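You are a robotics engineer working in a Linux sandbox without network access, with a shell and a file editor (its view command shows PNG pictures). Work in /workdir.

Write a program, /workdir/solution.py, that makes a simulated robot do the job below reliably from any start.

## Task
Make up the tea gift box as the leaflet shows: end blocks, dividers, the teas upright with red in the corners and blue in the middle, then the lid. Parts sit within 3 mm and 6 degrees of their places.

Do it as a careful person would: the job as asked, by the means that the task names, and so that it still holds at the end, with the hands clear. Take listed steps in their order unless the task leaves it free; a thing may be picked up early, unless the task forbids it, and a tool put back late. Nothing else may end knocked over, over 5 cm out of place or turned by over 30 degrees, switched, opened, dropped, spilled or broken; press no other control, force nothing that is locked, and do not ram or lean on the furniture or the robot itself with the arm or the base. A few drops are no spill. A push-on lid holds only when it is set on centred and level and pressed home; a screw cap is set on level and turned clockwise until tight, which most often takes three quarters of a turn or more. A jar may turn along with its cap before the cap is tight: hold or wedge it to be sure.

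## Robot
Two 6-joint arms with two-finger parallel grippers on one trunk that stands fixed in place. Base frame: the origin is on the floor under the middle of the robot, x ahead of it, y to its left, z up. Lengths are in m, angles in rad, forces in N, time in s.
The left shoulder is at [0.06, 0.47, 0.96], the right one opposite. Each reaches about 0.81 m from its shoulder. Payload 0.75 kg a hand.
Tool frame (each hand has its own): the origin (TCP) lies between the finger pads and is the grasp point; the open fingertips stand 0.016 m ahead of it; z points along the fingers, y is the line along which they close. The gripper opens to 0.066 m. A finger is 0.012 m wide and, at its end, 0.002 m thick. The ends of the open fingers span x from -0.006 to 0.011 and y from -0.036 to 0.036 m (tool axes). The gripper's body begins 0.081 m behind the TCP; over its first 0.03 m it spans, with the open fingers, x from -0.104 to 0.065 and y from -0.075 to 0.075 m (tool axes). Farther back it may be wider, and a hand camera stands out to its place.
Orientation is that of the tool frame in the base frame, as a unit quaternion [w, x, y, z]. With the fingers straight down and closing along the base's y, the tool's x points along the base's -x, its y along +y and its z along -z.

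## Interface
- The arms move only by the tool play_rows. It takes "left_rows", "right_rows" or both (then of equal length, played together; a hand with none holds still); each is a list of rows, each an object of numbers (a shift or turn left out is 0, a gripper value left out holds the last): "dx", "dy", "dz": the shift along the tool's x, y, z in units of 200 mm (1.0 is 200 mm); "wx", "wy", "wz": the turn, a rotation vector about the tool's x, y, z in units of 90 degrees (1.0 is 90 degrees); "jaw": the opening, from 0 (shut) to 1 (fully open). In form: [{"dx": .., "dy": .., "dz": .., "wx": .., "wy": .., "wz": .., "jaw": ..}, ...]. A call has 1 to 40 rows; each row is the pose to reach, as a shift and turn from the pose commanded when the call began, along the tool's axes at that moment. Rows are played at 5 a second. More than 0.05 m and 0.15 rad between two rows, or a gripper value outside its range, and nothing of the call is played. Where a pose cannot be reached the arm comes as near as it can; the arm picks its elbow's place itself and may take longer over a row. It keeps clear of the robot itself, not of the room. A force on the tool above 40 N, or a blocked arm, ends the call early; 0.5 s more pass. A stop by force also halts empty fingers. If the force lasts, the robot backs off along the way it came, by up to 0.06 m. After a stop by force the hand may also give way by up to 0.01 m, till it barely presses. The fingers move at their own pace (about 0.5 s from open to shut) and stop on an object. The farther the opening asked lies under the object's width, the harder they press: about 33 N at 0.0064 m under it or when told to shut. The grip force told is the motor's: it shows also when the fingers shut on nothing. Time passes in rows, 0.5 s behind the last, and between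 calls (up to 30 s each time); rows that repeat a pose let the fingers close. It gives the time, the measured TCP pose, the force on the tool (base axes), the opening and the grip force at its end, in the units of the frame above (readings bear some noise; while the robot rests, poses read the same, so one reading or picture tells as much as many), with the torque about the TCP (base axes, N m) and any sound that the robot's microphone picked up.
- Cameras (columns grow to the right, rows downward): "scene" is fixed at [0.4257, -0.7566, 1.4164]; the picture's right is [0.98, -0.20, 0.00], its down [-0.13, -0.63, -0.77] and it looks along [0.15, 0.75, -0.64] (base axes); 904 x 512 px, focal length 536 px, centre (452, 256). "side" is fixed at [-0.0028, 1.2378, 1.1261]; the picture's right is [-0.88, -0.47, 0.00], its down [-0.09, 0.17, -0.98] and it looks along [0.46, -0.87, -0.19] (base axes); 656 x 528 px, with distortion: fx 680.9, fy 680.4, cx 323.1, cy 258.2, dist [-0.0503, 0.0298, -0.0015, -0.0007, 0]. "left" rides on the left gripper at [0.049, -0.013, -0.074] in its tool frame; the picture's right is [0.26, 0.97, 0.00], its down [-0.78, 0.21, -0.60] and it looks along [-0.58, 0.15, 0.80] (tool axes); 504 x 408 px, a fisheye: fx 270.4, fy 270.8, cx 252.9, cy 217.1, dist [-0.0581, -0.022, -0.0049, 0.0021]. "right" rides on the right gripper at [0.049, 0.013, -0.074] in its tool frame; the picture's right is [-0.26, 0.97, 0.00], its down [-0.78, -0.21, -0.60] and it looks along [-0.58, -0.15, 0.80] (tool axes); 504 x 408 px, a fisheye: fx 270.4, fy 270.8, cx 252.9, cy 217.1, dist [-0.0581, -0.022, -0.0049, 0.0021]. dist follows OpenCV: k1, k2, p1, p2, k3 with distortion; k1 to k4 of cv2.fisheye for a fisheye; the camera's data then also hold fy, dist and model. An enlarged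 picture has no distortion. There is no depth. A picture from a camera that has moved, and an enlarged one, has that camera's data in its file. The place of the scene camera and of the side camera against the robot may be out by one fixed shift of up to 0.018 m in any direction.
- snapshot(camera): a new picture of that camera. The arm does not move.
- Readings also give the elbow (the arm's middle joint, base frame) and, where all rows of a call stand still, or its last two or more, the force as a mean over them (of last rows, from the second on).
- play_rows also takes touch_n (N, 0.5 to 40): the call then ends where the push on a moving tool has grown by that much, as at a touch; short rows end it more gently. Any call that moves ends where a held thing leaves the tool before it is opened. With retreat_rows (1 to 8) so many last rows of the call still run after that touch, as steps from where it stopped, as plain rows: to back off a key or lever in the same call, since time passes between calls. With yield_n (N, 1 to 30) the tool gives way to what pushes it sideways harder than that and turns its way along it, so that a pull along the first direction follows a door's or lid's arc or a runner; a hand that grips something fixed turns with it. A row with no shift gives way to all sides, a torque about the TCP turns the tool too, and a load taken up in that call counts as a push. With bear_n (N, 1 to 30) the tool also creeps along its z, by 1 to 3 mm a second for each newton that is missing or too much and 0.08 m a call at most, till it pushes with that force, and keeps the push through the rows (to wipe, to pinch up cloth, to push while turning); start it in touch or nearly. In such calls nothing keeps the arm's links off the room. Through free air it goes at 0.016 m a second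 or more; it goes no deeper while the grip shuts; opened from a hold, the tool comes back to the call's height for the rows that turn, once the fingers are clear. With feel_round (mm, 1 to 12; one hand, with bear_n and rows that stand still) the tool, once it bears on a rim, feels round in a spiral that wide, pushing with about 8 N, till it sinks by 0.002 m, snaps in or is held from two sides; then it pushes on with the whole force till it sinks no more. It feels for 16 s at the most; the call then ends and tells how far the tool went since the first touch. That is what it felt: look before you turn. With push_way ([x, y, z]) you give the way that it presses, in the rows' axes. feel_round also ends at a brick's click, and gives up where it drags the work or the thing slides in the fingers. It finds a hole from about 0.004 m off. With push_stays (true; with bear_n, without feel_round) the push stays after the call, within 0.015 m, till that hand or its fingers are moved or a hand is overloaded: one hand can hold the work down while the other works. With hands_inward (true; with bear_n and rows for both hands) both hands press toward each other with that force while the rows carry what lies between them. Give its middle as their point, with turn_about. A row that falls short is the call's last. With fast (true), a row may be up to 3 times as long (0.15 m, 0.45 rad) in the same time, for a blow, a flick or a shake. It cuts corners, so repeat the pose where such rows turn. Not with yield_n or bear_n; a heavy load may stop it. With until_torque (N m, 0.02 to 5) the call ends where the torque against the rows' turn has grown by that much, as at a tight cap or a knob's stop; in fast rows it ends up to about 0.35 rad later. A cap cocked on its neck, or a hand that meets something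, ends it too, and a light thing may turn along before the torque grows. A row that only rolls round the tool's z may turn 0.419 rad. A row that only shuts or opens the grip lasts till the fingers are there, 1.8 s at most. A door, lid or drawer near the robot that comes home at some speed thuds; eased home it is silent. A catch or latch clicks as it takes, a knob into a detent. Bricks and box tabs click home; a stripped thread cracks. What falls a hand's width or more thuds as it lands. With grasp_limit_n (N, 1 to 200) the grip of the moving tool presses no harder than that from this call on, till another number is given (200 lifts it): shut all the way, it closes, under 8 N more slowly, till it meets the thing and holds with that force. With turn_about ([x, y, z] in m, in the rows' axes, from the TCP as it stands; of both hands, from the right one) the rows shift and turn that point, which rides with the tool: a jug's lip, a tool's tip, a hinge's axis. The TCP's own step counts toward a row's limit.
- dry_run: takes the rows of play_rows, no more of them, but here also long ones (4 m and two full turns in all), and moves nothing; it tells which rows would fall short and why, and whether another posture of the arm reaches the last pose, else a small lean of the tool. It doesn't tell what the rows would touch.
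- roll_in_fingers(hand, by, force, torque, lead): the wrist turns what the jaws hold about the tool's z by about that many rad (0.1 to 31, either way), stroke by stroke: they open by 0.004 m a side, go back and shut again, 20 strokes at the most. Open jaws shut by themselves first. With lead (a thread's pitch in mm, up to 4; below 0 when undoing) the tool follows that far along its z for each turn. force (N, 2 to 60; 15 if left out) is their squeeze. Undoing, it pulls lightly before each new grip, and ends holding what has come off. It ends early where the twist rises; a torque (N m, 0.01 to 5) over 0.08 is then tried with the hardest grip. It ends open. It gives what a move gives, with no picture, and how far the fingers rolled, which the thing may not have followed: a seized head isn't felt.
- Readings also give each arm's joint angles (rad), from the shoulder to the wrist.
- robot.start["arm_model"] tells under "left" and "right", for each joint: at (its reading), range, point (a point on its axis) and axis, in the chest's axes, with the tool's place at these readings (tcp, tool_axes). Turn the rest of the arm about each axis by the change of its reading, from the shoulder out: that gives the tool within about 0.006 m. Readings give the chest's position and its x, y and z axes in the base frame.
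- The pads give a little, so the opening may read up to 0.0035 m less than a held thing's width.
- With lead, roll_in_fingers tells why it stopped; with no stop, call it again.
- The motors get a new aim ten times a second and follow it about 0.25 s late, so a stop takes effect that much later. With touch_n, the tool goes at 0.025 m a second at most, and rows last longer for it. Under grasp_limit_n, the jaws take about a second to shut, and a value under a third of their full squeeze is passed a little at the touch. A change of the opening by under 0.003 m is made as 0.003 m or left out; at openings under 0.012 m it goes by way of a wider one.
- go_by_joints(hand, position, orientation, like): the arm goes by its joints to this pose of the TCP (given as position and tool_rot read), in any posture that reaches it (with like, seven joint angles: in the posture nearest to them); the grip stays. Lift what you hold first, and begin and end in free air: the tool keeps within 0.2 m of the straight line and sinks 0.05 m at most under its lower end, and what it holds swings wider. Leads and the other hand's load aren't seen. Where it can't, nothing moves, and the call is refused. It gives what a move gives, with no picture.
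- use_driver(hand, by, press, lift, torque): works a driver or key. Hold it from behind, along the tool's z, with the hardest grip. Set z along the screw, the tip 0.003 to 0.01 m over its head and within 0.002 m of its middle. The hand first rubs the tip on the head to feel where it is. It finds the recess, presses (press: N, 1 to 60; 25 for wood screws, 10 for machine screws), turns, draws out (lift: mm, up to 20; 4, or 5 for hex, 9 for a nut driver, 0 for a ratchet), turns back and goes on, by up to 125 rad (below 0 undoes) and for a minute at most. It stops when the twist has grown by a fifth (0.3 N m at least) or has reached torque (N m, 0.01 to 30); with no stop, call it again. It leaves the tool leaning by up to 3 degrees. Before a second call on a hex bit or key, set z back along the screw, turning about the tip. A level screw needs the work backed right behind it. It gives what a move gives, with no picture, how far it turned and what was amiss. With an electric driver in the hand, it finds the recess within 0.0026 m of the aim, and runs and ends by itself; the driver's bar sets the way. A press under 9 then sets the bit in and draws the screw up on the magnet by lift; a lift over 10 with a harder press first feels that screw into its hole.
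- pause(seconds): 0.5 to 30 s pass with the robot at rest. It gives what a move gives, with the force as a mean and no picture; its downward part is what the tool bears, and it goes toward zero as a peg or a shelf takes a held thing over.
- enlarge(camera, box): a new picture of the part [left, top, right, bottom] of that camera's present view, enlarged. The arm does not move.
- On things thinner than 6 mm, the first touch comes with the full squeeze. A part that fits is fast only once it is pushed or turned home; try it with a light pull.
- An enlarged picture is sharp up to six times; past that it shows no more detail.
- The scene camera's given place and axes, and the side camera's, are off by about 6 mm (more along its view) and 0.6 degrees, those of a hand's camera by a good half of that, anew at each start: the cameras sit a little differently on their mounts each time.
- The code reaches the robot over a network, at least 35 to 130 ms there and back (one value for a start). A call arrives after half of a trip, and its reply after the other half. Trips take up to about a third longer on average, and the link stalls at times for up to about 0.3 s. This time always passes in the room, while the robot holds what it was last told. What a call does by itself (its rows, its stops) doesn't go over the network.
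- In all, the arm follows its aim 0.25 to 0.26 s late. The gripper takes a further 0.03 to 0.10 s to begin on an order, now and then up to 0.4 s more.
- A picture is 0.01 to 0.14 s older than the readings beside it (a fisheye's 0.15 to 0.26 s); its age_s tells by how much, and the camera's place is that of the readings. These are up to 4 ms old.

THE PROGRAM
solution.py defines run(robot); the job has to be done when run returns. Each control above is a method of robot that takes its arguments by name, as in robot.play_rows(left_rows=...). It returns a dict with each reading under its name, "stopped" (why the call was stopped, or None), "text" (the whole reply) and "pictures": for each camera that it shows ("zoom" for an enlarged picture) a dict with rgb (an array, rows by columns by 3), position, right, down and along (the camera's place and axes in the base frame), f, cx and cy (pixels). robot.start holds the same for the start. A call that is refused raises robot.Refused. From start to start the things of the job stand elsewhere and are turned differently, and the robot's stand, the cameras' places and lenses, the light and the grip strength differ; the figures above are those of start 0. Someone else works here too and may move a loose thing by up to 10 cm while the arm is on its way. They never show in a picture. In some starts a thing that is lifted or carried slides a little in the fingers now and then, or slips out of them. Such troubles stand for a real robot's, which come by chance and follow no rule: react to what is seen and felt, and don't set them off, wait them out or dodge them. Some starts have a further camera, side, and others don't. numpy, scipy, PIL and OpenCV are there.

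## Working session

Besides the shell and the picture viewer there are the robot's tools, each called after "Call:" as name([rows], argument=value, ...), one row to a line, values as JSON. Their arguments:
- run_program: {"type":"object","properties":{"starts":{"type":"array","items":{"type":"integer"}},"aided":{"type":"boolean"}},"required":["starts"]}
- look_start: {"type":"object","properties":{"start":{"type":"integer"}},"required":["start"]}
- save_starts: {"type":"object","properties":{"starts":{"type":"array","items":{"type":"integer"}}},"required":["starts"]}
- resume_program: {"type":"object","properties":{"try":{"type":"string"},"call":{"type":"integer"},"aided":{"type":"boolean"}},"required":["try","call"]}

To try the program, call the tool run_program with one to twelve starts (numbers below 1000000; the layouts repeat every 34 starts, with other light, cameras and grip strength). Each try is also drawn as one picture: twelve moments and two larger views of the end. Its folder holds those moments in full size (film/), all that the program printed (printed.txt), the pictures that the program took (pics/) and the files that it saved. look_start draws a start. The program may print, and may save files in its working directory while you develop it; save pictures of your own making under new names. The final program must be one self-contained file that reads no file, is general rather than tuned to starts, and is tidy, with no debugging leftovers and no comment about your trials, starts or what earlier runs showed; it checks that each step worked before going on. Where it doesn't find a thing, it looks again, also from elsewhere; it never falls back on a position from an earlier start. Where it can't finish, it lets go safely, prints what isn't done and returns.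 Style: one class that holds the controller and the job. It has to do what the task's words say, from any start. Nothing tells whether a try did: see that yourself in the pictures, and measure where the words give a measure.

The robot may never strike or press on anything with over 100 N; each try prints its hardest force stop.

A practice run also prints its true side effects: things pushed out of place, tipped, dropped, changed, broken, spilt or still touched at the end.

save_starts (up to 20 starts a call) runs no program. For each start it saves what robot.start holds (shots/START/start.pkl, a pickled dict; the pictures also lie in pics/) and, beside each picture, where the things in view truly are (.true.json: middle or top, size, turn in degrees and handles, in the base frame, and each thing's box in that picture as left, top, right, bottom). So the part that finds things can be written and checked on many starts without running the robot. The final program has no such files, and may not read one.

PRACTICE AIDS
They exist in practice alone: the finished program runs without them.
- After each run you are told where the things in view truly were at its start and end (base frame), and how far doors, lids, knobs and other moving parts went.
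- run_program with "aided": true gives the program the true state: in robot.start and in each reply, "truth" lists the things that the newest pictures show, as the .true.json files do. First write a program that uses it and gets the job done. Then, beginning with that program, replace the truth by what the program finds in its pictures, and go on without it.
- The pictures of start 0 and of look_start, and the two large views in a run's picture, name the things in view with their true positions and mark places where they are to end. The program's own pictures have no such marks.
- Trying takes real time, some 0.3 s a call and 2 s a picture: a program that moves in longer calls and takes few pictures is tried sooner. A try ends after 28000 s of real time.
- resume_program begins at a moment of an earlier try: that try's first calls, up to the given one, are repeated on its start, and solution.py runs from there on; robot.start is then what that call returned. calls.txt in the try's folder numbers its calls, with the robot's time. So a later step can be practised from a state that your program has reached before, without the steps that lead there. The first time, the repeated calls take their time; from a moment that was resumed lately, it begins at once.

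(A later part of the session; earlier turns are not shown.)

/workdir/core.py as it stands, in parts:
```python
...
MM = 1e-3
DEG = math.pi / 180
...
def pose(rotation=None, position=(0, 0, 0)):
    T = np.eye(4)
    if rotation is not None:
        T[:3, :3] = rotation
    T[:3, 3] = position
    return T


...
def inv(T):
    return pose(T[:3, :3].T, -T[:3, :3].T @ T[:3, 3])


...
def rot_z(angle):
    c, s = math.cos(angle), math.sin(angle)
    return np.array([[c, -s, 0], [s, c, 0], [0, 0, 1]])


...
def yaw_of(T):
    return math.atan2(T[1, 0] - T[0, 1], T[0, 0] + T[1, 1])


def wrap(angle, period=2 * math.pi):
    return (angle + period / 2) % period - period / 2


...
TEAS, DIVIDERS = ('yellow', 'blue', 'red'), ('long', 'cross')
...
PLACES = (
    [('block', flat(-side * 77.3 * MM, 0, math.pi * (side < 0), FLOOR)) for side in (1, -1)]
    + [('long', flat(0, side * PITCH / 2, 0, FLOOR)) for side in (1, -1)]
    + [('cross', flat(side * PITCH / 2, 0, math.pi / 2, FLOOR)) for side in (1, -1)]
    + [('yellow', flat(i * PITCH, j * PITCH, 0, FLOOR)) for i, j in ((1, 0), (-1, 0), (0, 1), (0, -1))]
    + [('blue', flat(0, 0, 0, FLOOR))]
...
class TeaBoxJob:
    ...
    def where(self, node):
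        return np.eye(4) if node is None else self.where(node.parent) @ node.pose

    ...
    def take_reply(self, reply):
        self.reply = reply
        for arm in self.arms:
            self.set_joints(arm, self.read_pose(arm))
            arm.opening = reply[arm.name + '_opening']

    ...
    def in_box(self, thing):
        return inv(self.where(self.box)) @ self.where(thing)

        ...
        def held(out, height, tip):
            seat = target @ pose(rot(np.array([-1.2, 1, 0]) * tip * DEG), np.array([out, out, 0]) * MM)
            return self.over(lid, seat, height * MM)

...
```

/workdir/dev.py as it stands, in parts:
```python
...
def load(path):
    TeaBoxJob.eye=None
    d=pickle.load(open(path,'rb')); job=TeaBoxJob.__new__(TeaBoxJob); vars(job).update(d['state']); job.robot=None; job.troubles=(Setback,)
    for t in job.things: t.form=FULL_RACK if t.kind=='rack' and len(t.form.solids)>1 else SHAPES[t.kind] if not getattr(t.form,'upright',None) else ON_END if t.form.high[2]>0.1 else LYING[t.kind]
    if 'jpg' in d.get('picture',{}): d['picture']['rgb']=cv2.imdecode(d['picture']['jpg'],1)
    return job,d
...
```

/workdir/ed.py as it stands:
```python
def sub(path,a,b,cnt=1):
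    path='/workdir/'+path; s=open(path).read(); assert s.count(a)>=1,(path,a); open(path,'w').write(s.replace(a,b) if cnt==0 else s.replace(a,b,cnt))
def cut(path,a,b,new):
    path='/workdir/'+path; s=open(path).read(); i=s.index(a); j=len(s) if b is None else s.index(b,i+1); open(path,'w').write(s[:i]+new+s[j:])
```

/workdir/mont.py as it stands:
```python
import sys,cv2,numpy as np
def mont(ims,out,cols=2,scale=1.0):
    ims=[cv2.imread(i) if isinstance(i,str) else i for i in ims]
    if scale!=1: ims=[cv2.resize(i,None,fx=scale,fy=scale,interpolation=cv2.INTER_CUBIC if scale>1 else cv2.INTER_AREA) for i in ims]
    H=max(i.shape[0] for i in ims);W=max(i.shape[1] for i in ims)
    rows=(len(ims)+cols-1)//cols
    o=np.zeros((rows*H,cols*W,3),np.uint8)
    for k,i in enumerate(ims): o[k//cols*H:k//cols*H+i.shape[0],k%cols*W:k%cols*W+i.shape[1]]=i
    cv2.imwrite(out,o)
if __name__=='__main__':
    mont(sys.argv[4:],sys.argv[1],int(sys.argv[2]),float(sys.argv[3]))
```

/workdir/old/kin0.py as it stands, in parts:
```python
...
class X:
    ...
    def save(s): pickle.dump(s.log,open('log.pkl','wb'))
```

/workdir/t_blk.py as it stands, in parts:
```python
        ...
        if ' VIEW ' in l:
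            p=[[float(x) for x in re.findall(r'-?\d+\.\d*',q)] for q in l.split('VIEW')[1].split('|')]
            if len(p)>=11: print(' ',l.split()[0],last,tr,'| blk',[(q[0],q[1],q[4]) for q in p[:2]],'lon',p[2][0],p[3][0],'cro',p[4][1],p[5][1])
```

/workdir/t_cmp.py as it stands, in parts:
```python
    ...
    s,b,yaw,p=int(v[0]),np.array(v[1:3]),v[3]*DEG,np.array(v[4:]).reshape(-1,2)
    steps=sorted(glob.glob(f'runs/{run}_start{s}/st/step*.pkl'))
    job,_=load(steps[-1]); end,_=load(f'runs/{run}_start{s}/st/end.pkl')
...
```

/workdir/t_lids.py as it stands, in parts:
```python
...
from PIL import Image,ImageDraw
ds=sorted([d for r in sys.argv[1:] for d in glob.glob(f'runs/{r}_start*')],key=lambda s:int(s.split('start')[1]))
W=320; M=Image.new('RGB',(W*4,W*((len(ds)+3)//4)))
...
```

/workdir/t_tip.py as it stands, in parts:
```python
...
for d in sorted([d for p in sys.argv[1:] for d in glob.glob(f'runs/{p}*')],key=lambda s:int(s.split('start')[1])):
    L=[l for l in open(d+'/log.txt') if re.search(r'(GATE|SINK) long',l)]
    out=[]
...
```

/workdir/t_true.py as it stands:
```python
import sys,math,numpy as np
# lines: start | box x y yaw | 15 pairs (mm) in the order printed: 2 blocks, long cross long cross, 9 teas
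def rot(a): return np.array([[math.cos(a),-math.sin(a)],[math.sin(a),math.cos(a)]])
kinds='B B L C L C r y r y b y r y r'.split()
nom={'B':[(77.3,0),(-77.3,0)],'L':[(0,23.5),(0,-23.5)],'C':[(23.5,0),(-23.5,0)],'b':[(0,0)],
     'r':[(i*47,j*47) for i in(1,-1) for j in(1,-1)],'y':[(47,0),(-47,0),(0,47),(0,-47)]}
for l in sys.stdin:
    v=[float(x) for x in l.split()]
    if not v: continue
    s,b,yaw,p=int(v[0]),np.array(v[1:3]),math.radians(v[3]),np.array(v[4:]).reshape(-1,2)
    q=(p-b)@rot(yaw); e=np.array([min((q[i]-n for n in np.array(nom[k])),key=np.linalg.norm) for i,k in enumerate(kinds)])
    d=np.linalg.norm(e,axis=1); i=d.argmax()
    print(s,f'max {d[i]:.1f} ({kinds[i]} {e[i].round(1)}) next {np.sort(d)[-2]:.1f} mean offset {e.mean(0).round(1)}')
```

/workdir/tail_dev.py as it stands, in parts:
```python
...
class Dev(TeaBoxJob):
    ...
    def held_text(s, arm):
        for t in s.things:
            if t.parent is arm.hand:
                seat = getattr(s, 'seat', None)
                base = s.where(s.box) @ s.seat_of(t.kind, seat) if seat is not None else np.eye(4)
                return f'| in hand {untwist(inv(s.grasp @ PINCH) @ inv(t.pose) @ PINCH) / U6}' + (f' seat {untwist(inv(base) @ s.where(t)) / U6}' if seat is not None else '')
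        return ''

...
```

View /workdir/v/seq.png

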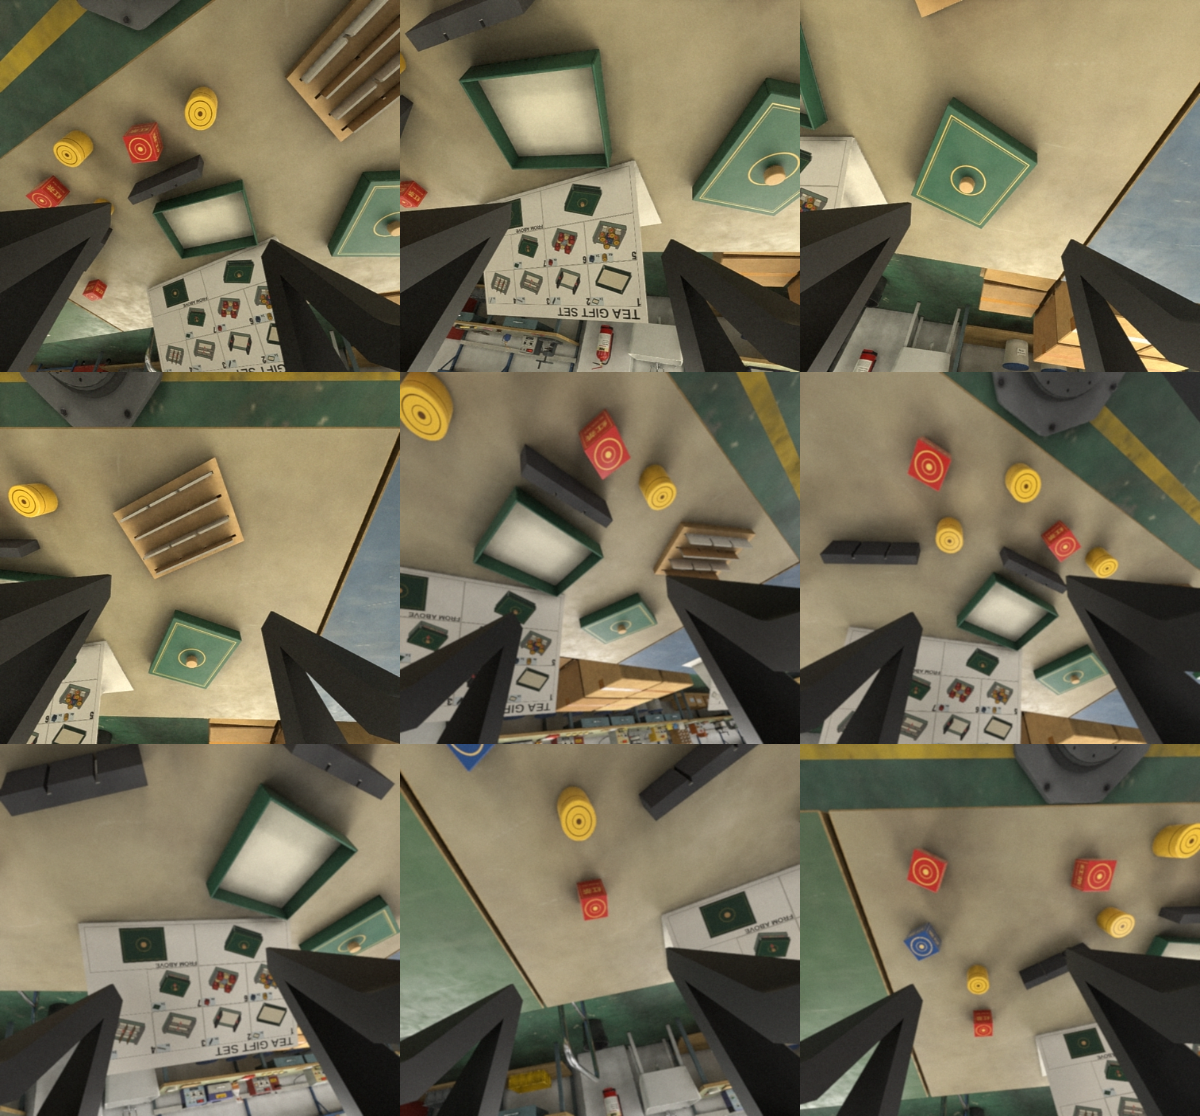

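```bash
cd /workdir && for d in $(ls -d runs/*_start* | awk -F_ '!s[$1]++'); do echo -n "${d#runs/}: "; grep -A8 "^PLACES" $d/solution.py | grep -o "'yellow'\|'blue'\|'red'" | tr '\n' ' '; echo; done 2>/dev/null | awk '{k=$2 $3 $4; if(k!=p) print; p=k}'
```

```text
019_start20: 'yellow' 'blue' 'red' 
027_start60: 
028_start60: 'yellow' 'blue' 'red' 
```

```bash
cd /workdir && cat > t_drop.py <<'E'
from dev import *
import re
rows=[]
for d in sorted(sum([glob.glob(f'runs/{r}_start*') for r in sys.argv[1:]],[])):
    steps=sorted(glob.glob(d+'/st/step*.pkl')); ns=[int(s[-8:-4]) for s in steps]
    last,_=load(steps[-1])
    if not all(last.filled[:15]): continue
    idx=None
    for l in open(d+'/log.txt'):
        w=l.split()
        if ' MOVE ' in l: idx=w[6]; tilt=float(w[10])
        if '| in hand' in l: H=[float(x) for x in re.findall(r'-?\d+\.\d*',l.split('in hand')[1])]
        if ' TRIM ' in l and w[3] in TEAS:
            n=int(w[0][1:]); v=[float(x) for x in re.findall(r'-?\d+\.\d*',l.split('TRIM')[1])][-3:]
            k=[i for i,m in enumerate(ns) if m>n]
            if not k: continue
            job,_=load(steps[k[0]]); i=int(idx)
            if not job.filled[i]: continue
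            P=PLACES[i][1][:2,3]/MM
            rows.append((i,*P,*v,*(job.filled[i].pose[:2,3]/MM-P),*(last.filled[i].pose[:2,3]/MM-P),tilt,int(w[4]),np.hypot(H[9],H[10]) if len(H)>10 else 0, *(np.mean([t.pose[:2,3] for t in last.filled[4:6]],0)[0:1]/MM), np.mean([t.pose[1,3] for t in last.filled[2:4]])/MM))
R=np.array(rows); np.save('v/drop.npy',R)
def rep(name,r):
    f=lambda a:'%.2f'%np.sqrt((a**2).sum(1).mean())
    print(name,len(r),'drop %.0f'%r[:,5].mean(),'held',f(r[:,3:5]),'first',f(r[:,6:8]),'first-held',f(r[:,6:8]-r[:,3:5]),'last',f(r[:,8:10]),'last-first',f(r[:,8:10]-r[:,6:8]),'>2:',(np.linalg.norm(r[:,8:10],axis=1)>2).sum(),'max %.1f'%np.linalg.norm(r[:,8:10],axis=1).max())
for name,idx in dict(yellow=(6,7,8,9),blue=(10,),red=(11,12,13,14)).items():
    r=R[np.isin(R[:,0],idx)]; rep(name,r)
    for a,b in ((-5,3),(3,7),(7,11),(11,15),(15,19),(19,30)):
        q=r[(r[:,5]>=a)&(r[:,5]<b)]
        if len(q)>3: rep('   ',q)
r=R[R[:,0]>10]
for a,b in ((0,1),(1,2),(2,3),(3,10)):
    q=r[(r[:,12]>=a)&(r[:,12]<b)]
    if len(q)>3: rep(f'red lean {a}-{b}',q)
print('drift rms',np.sqrt((r[:,13:15]**2).mean(0)),'corr',[np.corrcoef(r[:,13+k],r[:,8+k])[0,1] for k in (0,1)])
E
python t_drop.py 035 038 039 040 041
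```

```text
yellow 136 drop 3 held 0.72 first 1.03 first-held 0.78 last 1.12 last-first 0.78 >2: 5 max 2.9
    79 drop 1 held 0.72 first 0.95 first-held 0.67 last 1.03 last-first 0.71 >2: 2 max 2.5
    44 drop 4 held 0.74 first 1.15 first-held 0.92 last 1.22 last-first 0.87 >2: 2 max 2.9
    11 drop 9 held 0.61 first 1.08 first-held 0.85 last 1.31 last-first 0.90 >2: 1 max 2.4
blue 34 drop 15 held 0.66 first 1.28 first-held 1.27 last 1.24 last-first 0.63 >2: 2 max 2.7
    13 drop 13 held 0.61 first 1.34 first-held 1.13 last 1.27 last-first 0.61 >2: 1 max 2.7
    16 drop 17 held 0.73 first 1.35 first-held 1.48 last 1.30 last-first 0.70 >2: 1 max 2.5
red 136 drop 14 held 0.63 first 1.26 first-held 1.17 last 1.26 last-first 0.37 >2: 11 max 2.9
    21 drop 9 held 0.63 first 1.24 first-held 1.17 last 1.40 last-first 0.40 >2: 3 max 2.7
    62 drop 13 held 0.58 first 1.17 first-held 1.07 last 1.13 last-first 0.43 >2: 1 max 2.2
    34 drop 17 held 0.70 first 1.43 first-held 1.35 last 1.42 last-first 0.24 >2: 6 max 2.4
    16 drop 21 held 0.67 first 1.24 first-held 1.09 last 1.23 last-first 0.14 >2: 1 max 2.9
red lean 0-1 111 drop 14 held 0.64 first 1.18 first-held 1.11 last 1.20 last-first 0.34 >2: 8 max 2.9
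red lean 1-2 16 drop 13 held 0.58 first 1.45 first-held 1.32 last 1.40 last-first 0.44 >2: 1 max 2.3
red lean 2-3 7 drop 13 held 0.62 first 1.54 first-held 1.17 last 1.36 last-first 0.52 >2: 0 max 1.8
drift rms [0.73 0.44] corr [np.float64(0.21092127958290918), np.float64(0.1600297725940301)]
```

```bash
cd /workdir && cat > t_drop2.py <<'E'
from dev import *
import re
rows=[]
for d in sorted(sum([glob.glob(f'runs/{r}_start*') for r in sys.argv[1:]],[])):
    steps=sorted(glob.glob(d+'/st/step*.pkl')); ns=[int(s[-8:-4]) for s in steps]
    looks=sorted(glob.glob(d+'/st/look*.pkl')); nl=[int(s[-8:-4]) for s in looks]
    last,_=load(steps[-1])
    if not all(last.filled[:15]): continue
    log={e['n']:e for e in pickle.load(open(d+'/log.pkl','rb'))['log']}
    for l in open(d+'/log.txt'):
        w=l.split()
        if ' MOVE ' in l: idx=w[6]; tilt=float(w[10])
        if '| in hand' in l: H=[float(x) for x in re.findall(r'-?\d+\.\d*',l.split('in hand')[1])]
        if ' TRIM ' in l and w[3] in TEAS:
            n=int(w[0][1:]); v=np.array([float(x) for x in re.findall(r'-?\d+\.\d*',l.split('TRIM')[1])][-3:])
            k=[i for i,m in enumerate(ns) if m>n]
            if not k: continue
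            job,_=load(steps[k[0]]); i=int(idx)
            if not job.filled[i]: continue
            before,_=load(looks[[j for j,m in enumerate(nl) if m<=n][-1]])
            mv=before.move; arm=mv.arm
            before.reply=log[n]; before.take_reply(log[n])
            hand=inv(before.where(before.box))@before.where(arm.hand); held=before.in_box(mv.thing)
            ey=hand[:2,1]/np.linalg.norm(hand[:2,1]); ex=np.array([-ey[1],ey[0]]); ex*=np.sign(ex@hand[:2,0]); A=np.array([ex,ey])
            P=PLACES[i][1][:2,3]/MM
            first=job.filled[i].pose[:2,3]/MM-P; fin=last.filled[i].pose[:2,3]/MM-P
            before.take_reply(log[n+1]); moved=(before.in_box(mv.thing)-held)[:3,3]/MM
            cell=np.array([np.mean([t.pose[0,3] for t in job.filled[4:6]]),np.mean([t.pose[1,3] for t in job.filled[2:4]])])/MM
            rows.append((i,v[2],tilt,*(A@v[:2]),*(A@first),*(A@fin),*(A@held[:2,2]/DEG),*(A@moved[:2]),*(A@np.sign(np.round(P))),*(A@cell),wrap(yaw_of(held),math.pi/2)/DEG,arm.side))
np.save('v/drop2.npy',np.array(rows))
E
python t_drop2.py 035 038 039 040 041; cat > t_drop3.py <<'E'
import numpy as np
np.set_printoptions(precision=2,suppress=True,linewidth=200)
R=np.load('v/drop2.npy')
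for name,r in (('yellow',R[R[:,0]<10]),('cartons',R[R[:,0]>=10])):
  for k in (0,1):
    X=np.c_[np.ones(len(r)),r[:,2]/20,r[:,3+k],r[:,9+k],r[:,11+k],r[:,13+k],r[:,15+k],r[:,17]]
    y=r[:,5+k]; c=np.linalg.lstsq(X,y,rcond=None)[0]; res=y-X@c
    se=np.sqrt(np.diag(np.linalg.inv(X.T@X))*res.var())
    print(name,'xy'[k],'1 tilt held lean moved out cell yaw\n  ',c,'\n  ',se,'rms',np.sqrt((y**2).mean()).round(2),'->',res.std().round(2),'sd',X.std(0))
E
python t_drop3.py
```

```text
Traceback (most recent call last):
  File "/workdir/t_drop2.py", line 22, in <module>
    before.reply=log[n]; before.take_reply(log[n])
                         ~~~~~~~~~~~~~~~~~^^^^^^^^
  File "/workdir/core.py", line 1246, in take_reply
    self.set_joints(arm, self.read_pose(arm))
                         ~~~~~~~~~~~~~~^^^^^
  File "/workdir/core.py", line 844, in read_pose
    w, x, y, z = self.reply[arm.name + '_tool_rot']
                 ~~~~~~~~~~^^^^^^^^^^^^^^^^^^^^^^^^
KeyError: 'left_tool_rot'
Traceback (most recent call last):
  File "/workdir/t_drop3.py", line 3, in <module>
    R=np.load('v/drop2.npy')
FileNotFoundError: [Errno 2] No such file or directory: 'v/drop2.npy'
```

```bash
cd /workdir && python - <<'E'
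from ed import sub
sub('t_drop2.py',"before.reply=log[n]; before.take_reply(log[n])","before.take_reply(next(log[m] for m in range(n,0,-1) if 'left_tool_rot' in log[m]))")
E
python t_drop2.py 035 038 039 040 041; python t_drop3.py
```

```text
yellow x 1 tilt held lean moved out cell yaw
   [ 0.23 -0.04  0.95 -0.09  0.09 -0.1   0.22 -0.  ] 
   [0.12 0.12 0.1  0.05 0.06 0.07 0.08 0.  ] rms 0.84 -> 0.55 sd [ 0.    0.51  0.49  1.04  0.84  0.83  0.61 23.32]
yellow y 1 tilt held lean moved out cell yaw
   [-0.09  0.07  0.82  0.1   0.18  0.2   0.    0.  ] 
   [0.07 0.07 0.07 0.2  0.05 0.06 0.06 0.  ] rms 0.61 -> 0.41 sd [ 0.    0.51  0.51  0.18  0.77  0.56  0.55 23.32]
cartons x 1 tilt held lean moved out cell yaw
   [ 0.25 -0.38  0.9  -0.17  0.11  0.14  0.32 -0.18] 
   [0.13 0.14 0.14 0.07 0.1  0.09 0.1  0.28] rms 1.01 -> 0.83 sd [0.   0.54 0.45 0.86 0.67 0.89 0.63 0.23]
cartons y 1 tilt held lean moved out cell yaw
   [-0.08 -0.03  0.68  0.29  0.29  0.11  0.15 -0.13] 
   [0.09 0.09 0.12 0.23 0.08 0.06 0.12 0.23] rms 0.76 -> 0.66 sd [0.   0.54 0.44 0.23 0.64 0.89 0.42 0.23]
```

```bash
cd /workdir && cat > true040.txt <<E
130 420 75 -41 361 126 478 25 435 93 437 61 404 58 402 91 488 80 384 107 414 143 454 45 419 75 389 40 352 72 450 111 425 10
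132 397 -37 8 473 -26 320 -49 394 -14 374 -41 400 -60 420 -34 355 -90 404 -83 449 -75 350 -43 397 -37 443 -31 344 3 389 10 436 16
11 367 20 50 318 -40 416 79 348 34 352 1 385 4 382 37 373 -46 404 -11 360 86 330 49 367 20 336 -17 433 27 398 56 300 12
27 503 253 80 489 176 517 328 480 257 507 276 526 248 499 230 541 197 510 298 557 291 494 206 504 252 456 261 465 307 548 244 447 214
E
cat > true039.txt <<E
133 395 17 -90 396 92 395 -61 372 16 395 -8 419 15 396 39 442 -31 443 16 348 -31 349 17 395 17 395 -31 347 63 396 63 442 63
5 417 -1 90 418 74 417 -79 441 -3 418 -26 394 -3 418 21 465 44 464 -3 463 -50 416 -50 418 -4 418 45 370 -49 370 -2 371 42
20 382 -145 -85 376 -68 389 -222 359 -147 381 -121 406 -143 385 -168 332 -103 387 -191 433 -186 377 -98 381 -144 429 -141 425 -95 334 -149 341 -197
E
cat true039.txt true040.txt | python t_true.py
cat > t_cmp2.py <<'E'
from dev import *
W=[]
for run in sys.argv[1:]:
  for l in open(f'true{run}.txt'):
    v=[float(x) for x in l.split()]
    s,b,yaw,p=int(v[0]),np.array(v[1:3]),v[3]*DEG,np.array(v[4:]).reshape(-1,2)
    steps=sorted(glob.glob(f'runs/{run}_start{s}/st/step*.pkl'))
    job,_=load(steps[-1]); end,_=load(f'runs/{run}_start{s}/st/end.pkl')
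    if abs(wrap(yaw-yaw_of(end.box.pose)))>1.5: yaw+=math.pi
    Rz=rot_z(yaw)[:2,:2]; q=(p-b)@Rz
    E=[];T=[]
    for i,(k,P) in enumerate(PLACES[:15]):
        n=P[:2,3]/MM; T.append(q[np.linalg.norm(q-n,axis=1).argmin()]-n); E.append(job.filled[i].pose[:2,3]/MM-n)
    E,T=np.array(E),np.array(T)
    turn=np.sign(math.cos(yaw_of(end.filled[15].pose)))
    f=lambda sl:Rz@(T-E)[sl].mean(0)
    print(s,'world true: all',Rz@T.mean(0),'true-est: blocks',f(slice(0,2)),'div',f(slice(2,6)),'teas',f(slice(6,15)),'lid frame teas',turn*(T-E)[6:].mean(0))
    W.append(np.r_[Rz@T.mean(0),f(slice(0,2)),f(slice(2,6)),f(slice(6,15)),turn*(T-E)[6:].mean(0),turn*(T-E)[:2].mean(0)])
print(np.mean(W,0),'\n',np.std(W,0))
E
python t_cmp2.py 039 040 041
```

```text
133 max 2.5 (B [2.3 1. ]) next 2.1 mean offset [1.1 0.3]
5 max 4.1 (r [-4. -1.]) next 3.2 mean offset [-1.9 -0.4]
20 max 2.0 (r [1.2 1.6]) next 1.7 mean offset [-0.1  0.3]
130 max 2.4 (r [-2.4  0.1]) next 2.2 mean offset [-0.9  0.3]
132 max 2.3 (r [-0.8  2.1]) next 2.0 mean offset [-0.5  0.1]
11 max 2.3 (r [-2.2 -0.8]) next 1.6 mean offset [-0.6 -0.2]
27 max 1.8 (r [-1.1  1.4]) next 1.7 mean offset [-0.7  0.2]
133 world true: all [ 0.33 -1.07] true-est: blocks [ 0.3  -1.09] div [ 0.17 -0.95] teas [ 0.43 -0.4 ] lid frame teas [0.4  0.43]
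5 world true: all [ 0.4  -1.87] true-est: blocks [ 0.14 -0.8 ] div [ 0.36 -0.52] teas [ 0.5  -0.76] lid frame teas [0.76 0.5 ]
20 world true: all [0.33 0.13] true-est: blocks [0.06 0.3 ] div [ 0.78 -0.07] teas [-0.09  0.62] lid frame teas [-0.62 -0.03]
130 world true: all [-0.53  0.8 ] true-est: blocks [-0.38  0.57] div [0.23 0.96] teas [-0.41  0.41] lid frame teas [ 0.58 -0.04]
132 world true: all [-0.47  0.07] true-est: blocks [-0.85 -0.09] div [-0.84 -0.5 ] teas [-0.58 -0.11] lid frame teas [0.59 0.03]
11 world true: all [-0.2 -0.6] true-est: blocks [-0.36 -0.27] div [-0.77 -2.12] teas [-0.39 -0.38] lid frame teas [ 0.54 -0.05]
27 world true: all [-0.33 -0.67] true-est: blocks [ 0.11 -0.53] div [0.38 0.57] teas [-0.06 -0.36] lid frame teas [0.36 0.01]
135 world true: all [-0.2 -1.6] true-est: blocks [-0.3   0.12] div [ 0.39 -1.84] teas [-0.49 -0.71] lid frame teas [ 0.32 -0.8 ]
136 world true: all [1.07 0.07] true-est: blocks [ 0.52 -0.02] div [1.01 0.95] teas [ 0.56 -0.14] lid frame teas [0.01 0.57]
137 world true: all [-1.07  0.13] true-est: blocks [-0.87  0.21] div [-0.28  0.04] teas [-0.93  0.21] lid frame teas [0.95 0.09]
138 world true: all [ 0.13 -1.13] true-est: blocks [0.8  0.25] div [ 0.6  -0.98] teas [ 0.72 -0.22] lid frame teas [0.16 0.74]
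139 world true: all [-0.4  0.4] true-est: blocks [-0.4  1.5] div [-0.57  1.08] teas [-0.18  0.62] lid frame teas [-0.63 -0.1 ]
140 world true: all [-0.33 -0.33] true-est: blocks [-0.2  -1.14] div [-0.06 -0.67] teas [-0.41 -0.1 ] lid frame teas [0.36 0.21]
141 world true: all [ 0.4  -0.27] true-est: blocks [-0.03  0.  ] div [0.77 0.07] teas [-0.31  0.34] lid frame teas [ 0.   -0.46]
142 world true: all [ 0.67 -0.07] true-est: blocks [0.18 0.34] div [0.88 0.31] teas [0.49 0.06] lid frame teas [0.24 0.43]
143 world true: all [ 0.73 -0.6 ] true-est: blocks [ 0.7  -0.59] div [ 1.77 -0.69] teas [ 0.63 -0.11] lid frame teas [-0.63 -0.03]
144 world true: all [ 0.8  -0.87] true-est: blocks [ 0.4  -0.08] div [ 0.61 -0.42] teas [0.46 0.17] lid frame teas [-0.4   0.27]
145 world true: all [-1.   -0.73] true-est: blocks [-0.26  0.18] div [-0.44  0.1 ] teas [-0.67 -0.25] lid frame teas [ 0.5  -0.51]
[ 0.02 -0.46 -0.02 -0.06  0.28 -0.26 -0.04 -0.06  0.19  0.07  0.08  0.18] 
 [0.6  0.68 0.46 0.61 0.66 0.87 0.51 0.39 0.47 0.38 0.64 0.37]
```

```bash
cd /workdir; ls; cat cfg.json; wc -l src/*
```

```text
build.py
cfg.json
core.py
dev.py
ed.py
lg.sh
mont.py
old
ov.sh
pics
plot.py
runs
shots
solution.py
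src
start0
t_a.py
t_b.py
t_bias.py
t_bias2.py
t_big.py
t_blk.py
t_c.py
t_calib.py
t_cam.py
t_cam2.py
t_cmp.py
t_cmp2.py
t_cov.py
t_cover.py
t_dq.py
t_drag.py
t_drop.py
t_drop2.py
t_drop3.py
t_e.py
t_end.py
t_far.py
t_fing.py
t_fing2.py
t_fing3.py
t_fit.py
t_fr.py
t_g.py
t_h.py
t_h2.py
t_info.py
t_k.py
t_l.py
t_l2.py
t_lay.py
t_lay2.py
t_lidleaf.py
t_lids.py
t_lie.py
t_mont.py
t_one.py
t_ov.py
t_plan.py
t_plan2.py
t_raw.py
t_reach.py
t_rect.py
t_right.py
t_s.py
t_scan.py
t_scan2.py
t_seq.py
t_settle.py
t_sh.py
t_tea.py
t_tip.py
t_true.py
t_unused.py
t_x.py
tail.py
tail_dev.py
tail_exp.py
tail_survey.py
tail_trim.py
true039.txt
true040.txt
true041.txt
v
{}
    97 src/10_geom.py
    51 src/15_arm.py
   173 src/20_shapes.py
   294 src/30_vision.py
   176 src/35_grasps.py
   136 src/40_model.py
   298 src/45_look.py
   159 src/50_move.py
   198 src/55_plan.py
   370 src/60_handle.py
   120 src/70_job.py
     4 src/80_run.py
  2076 total
```

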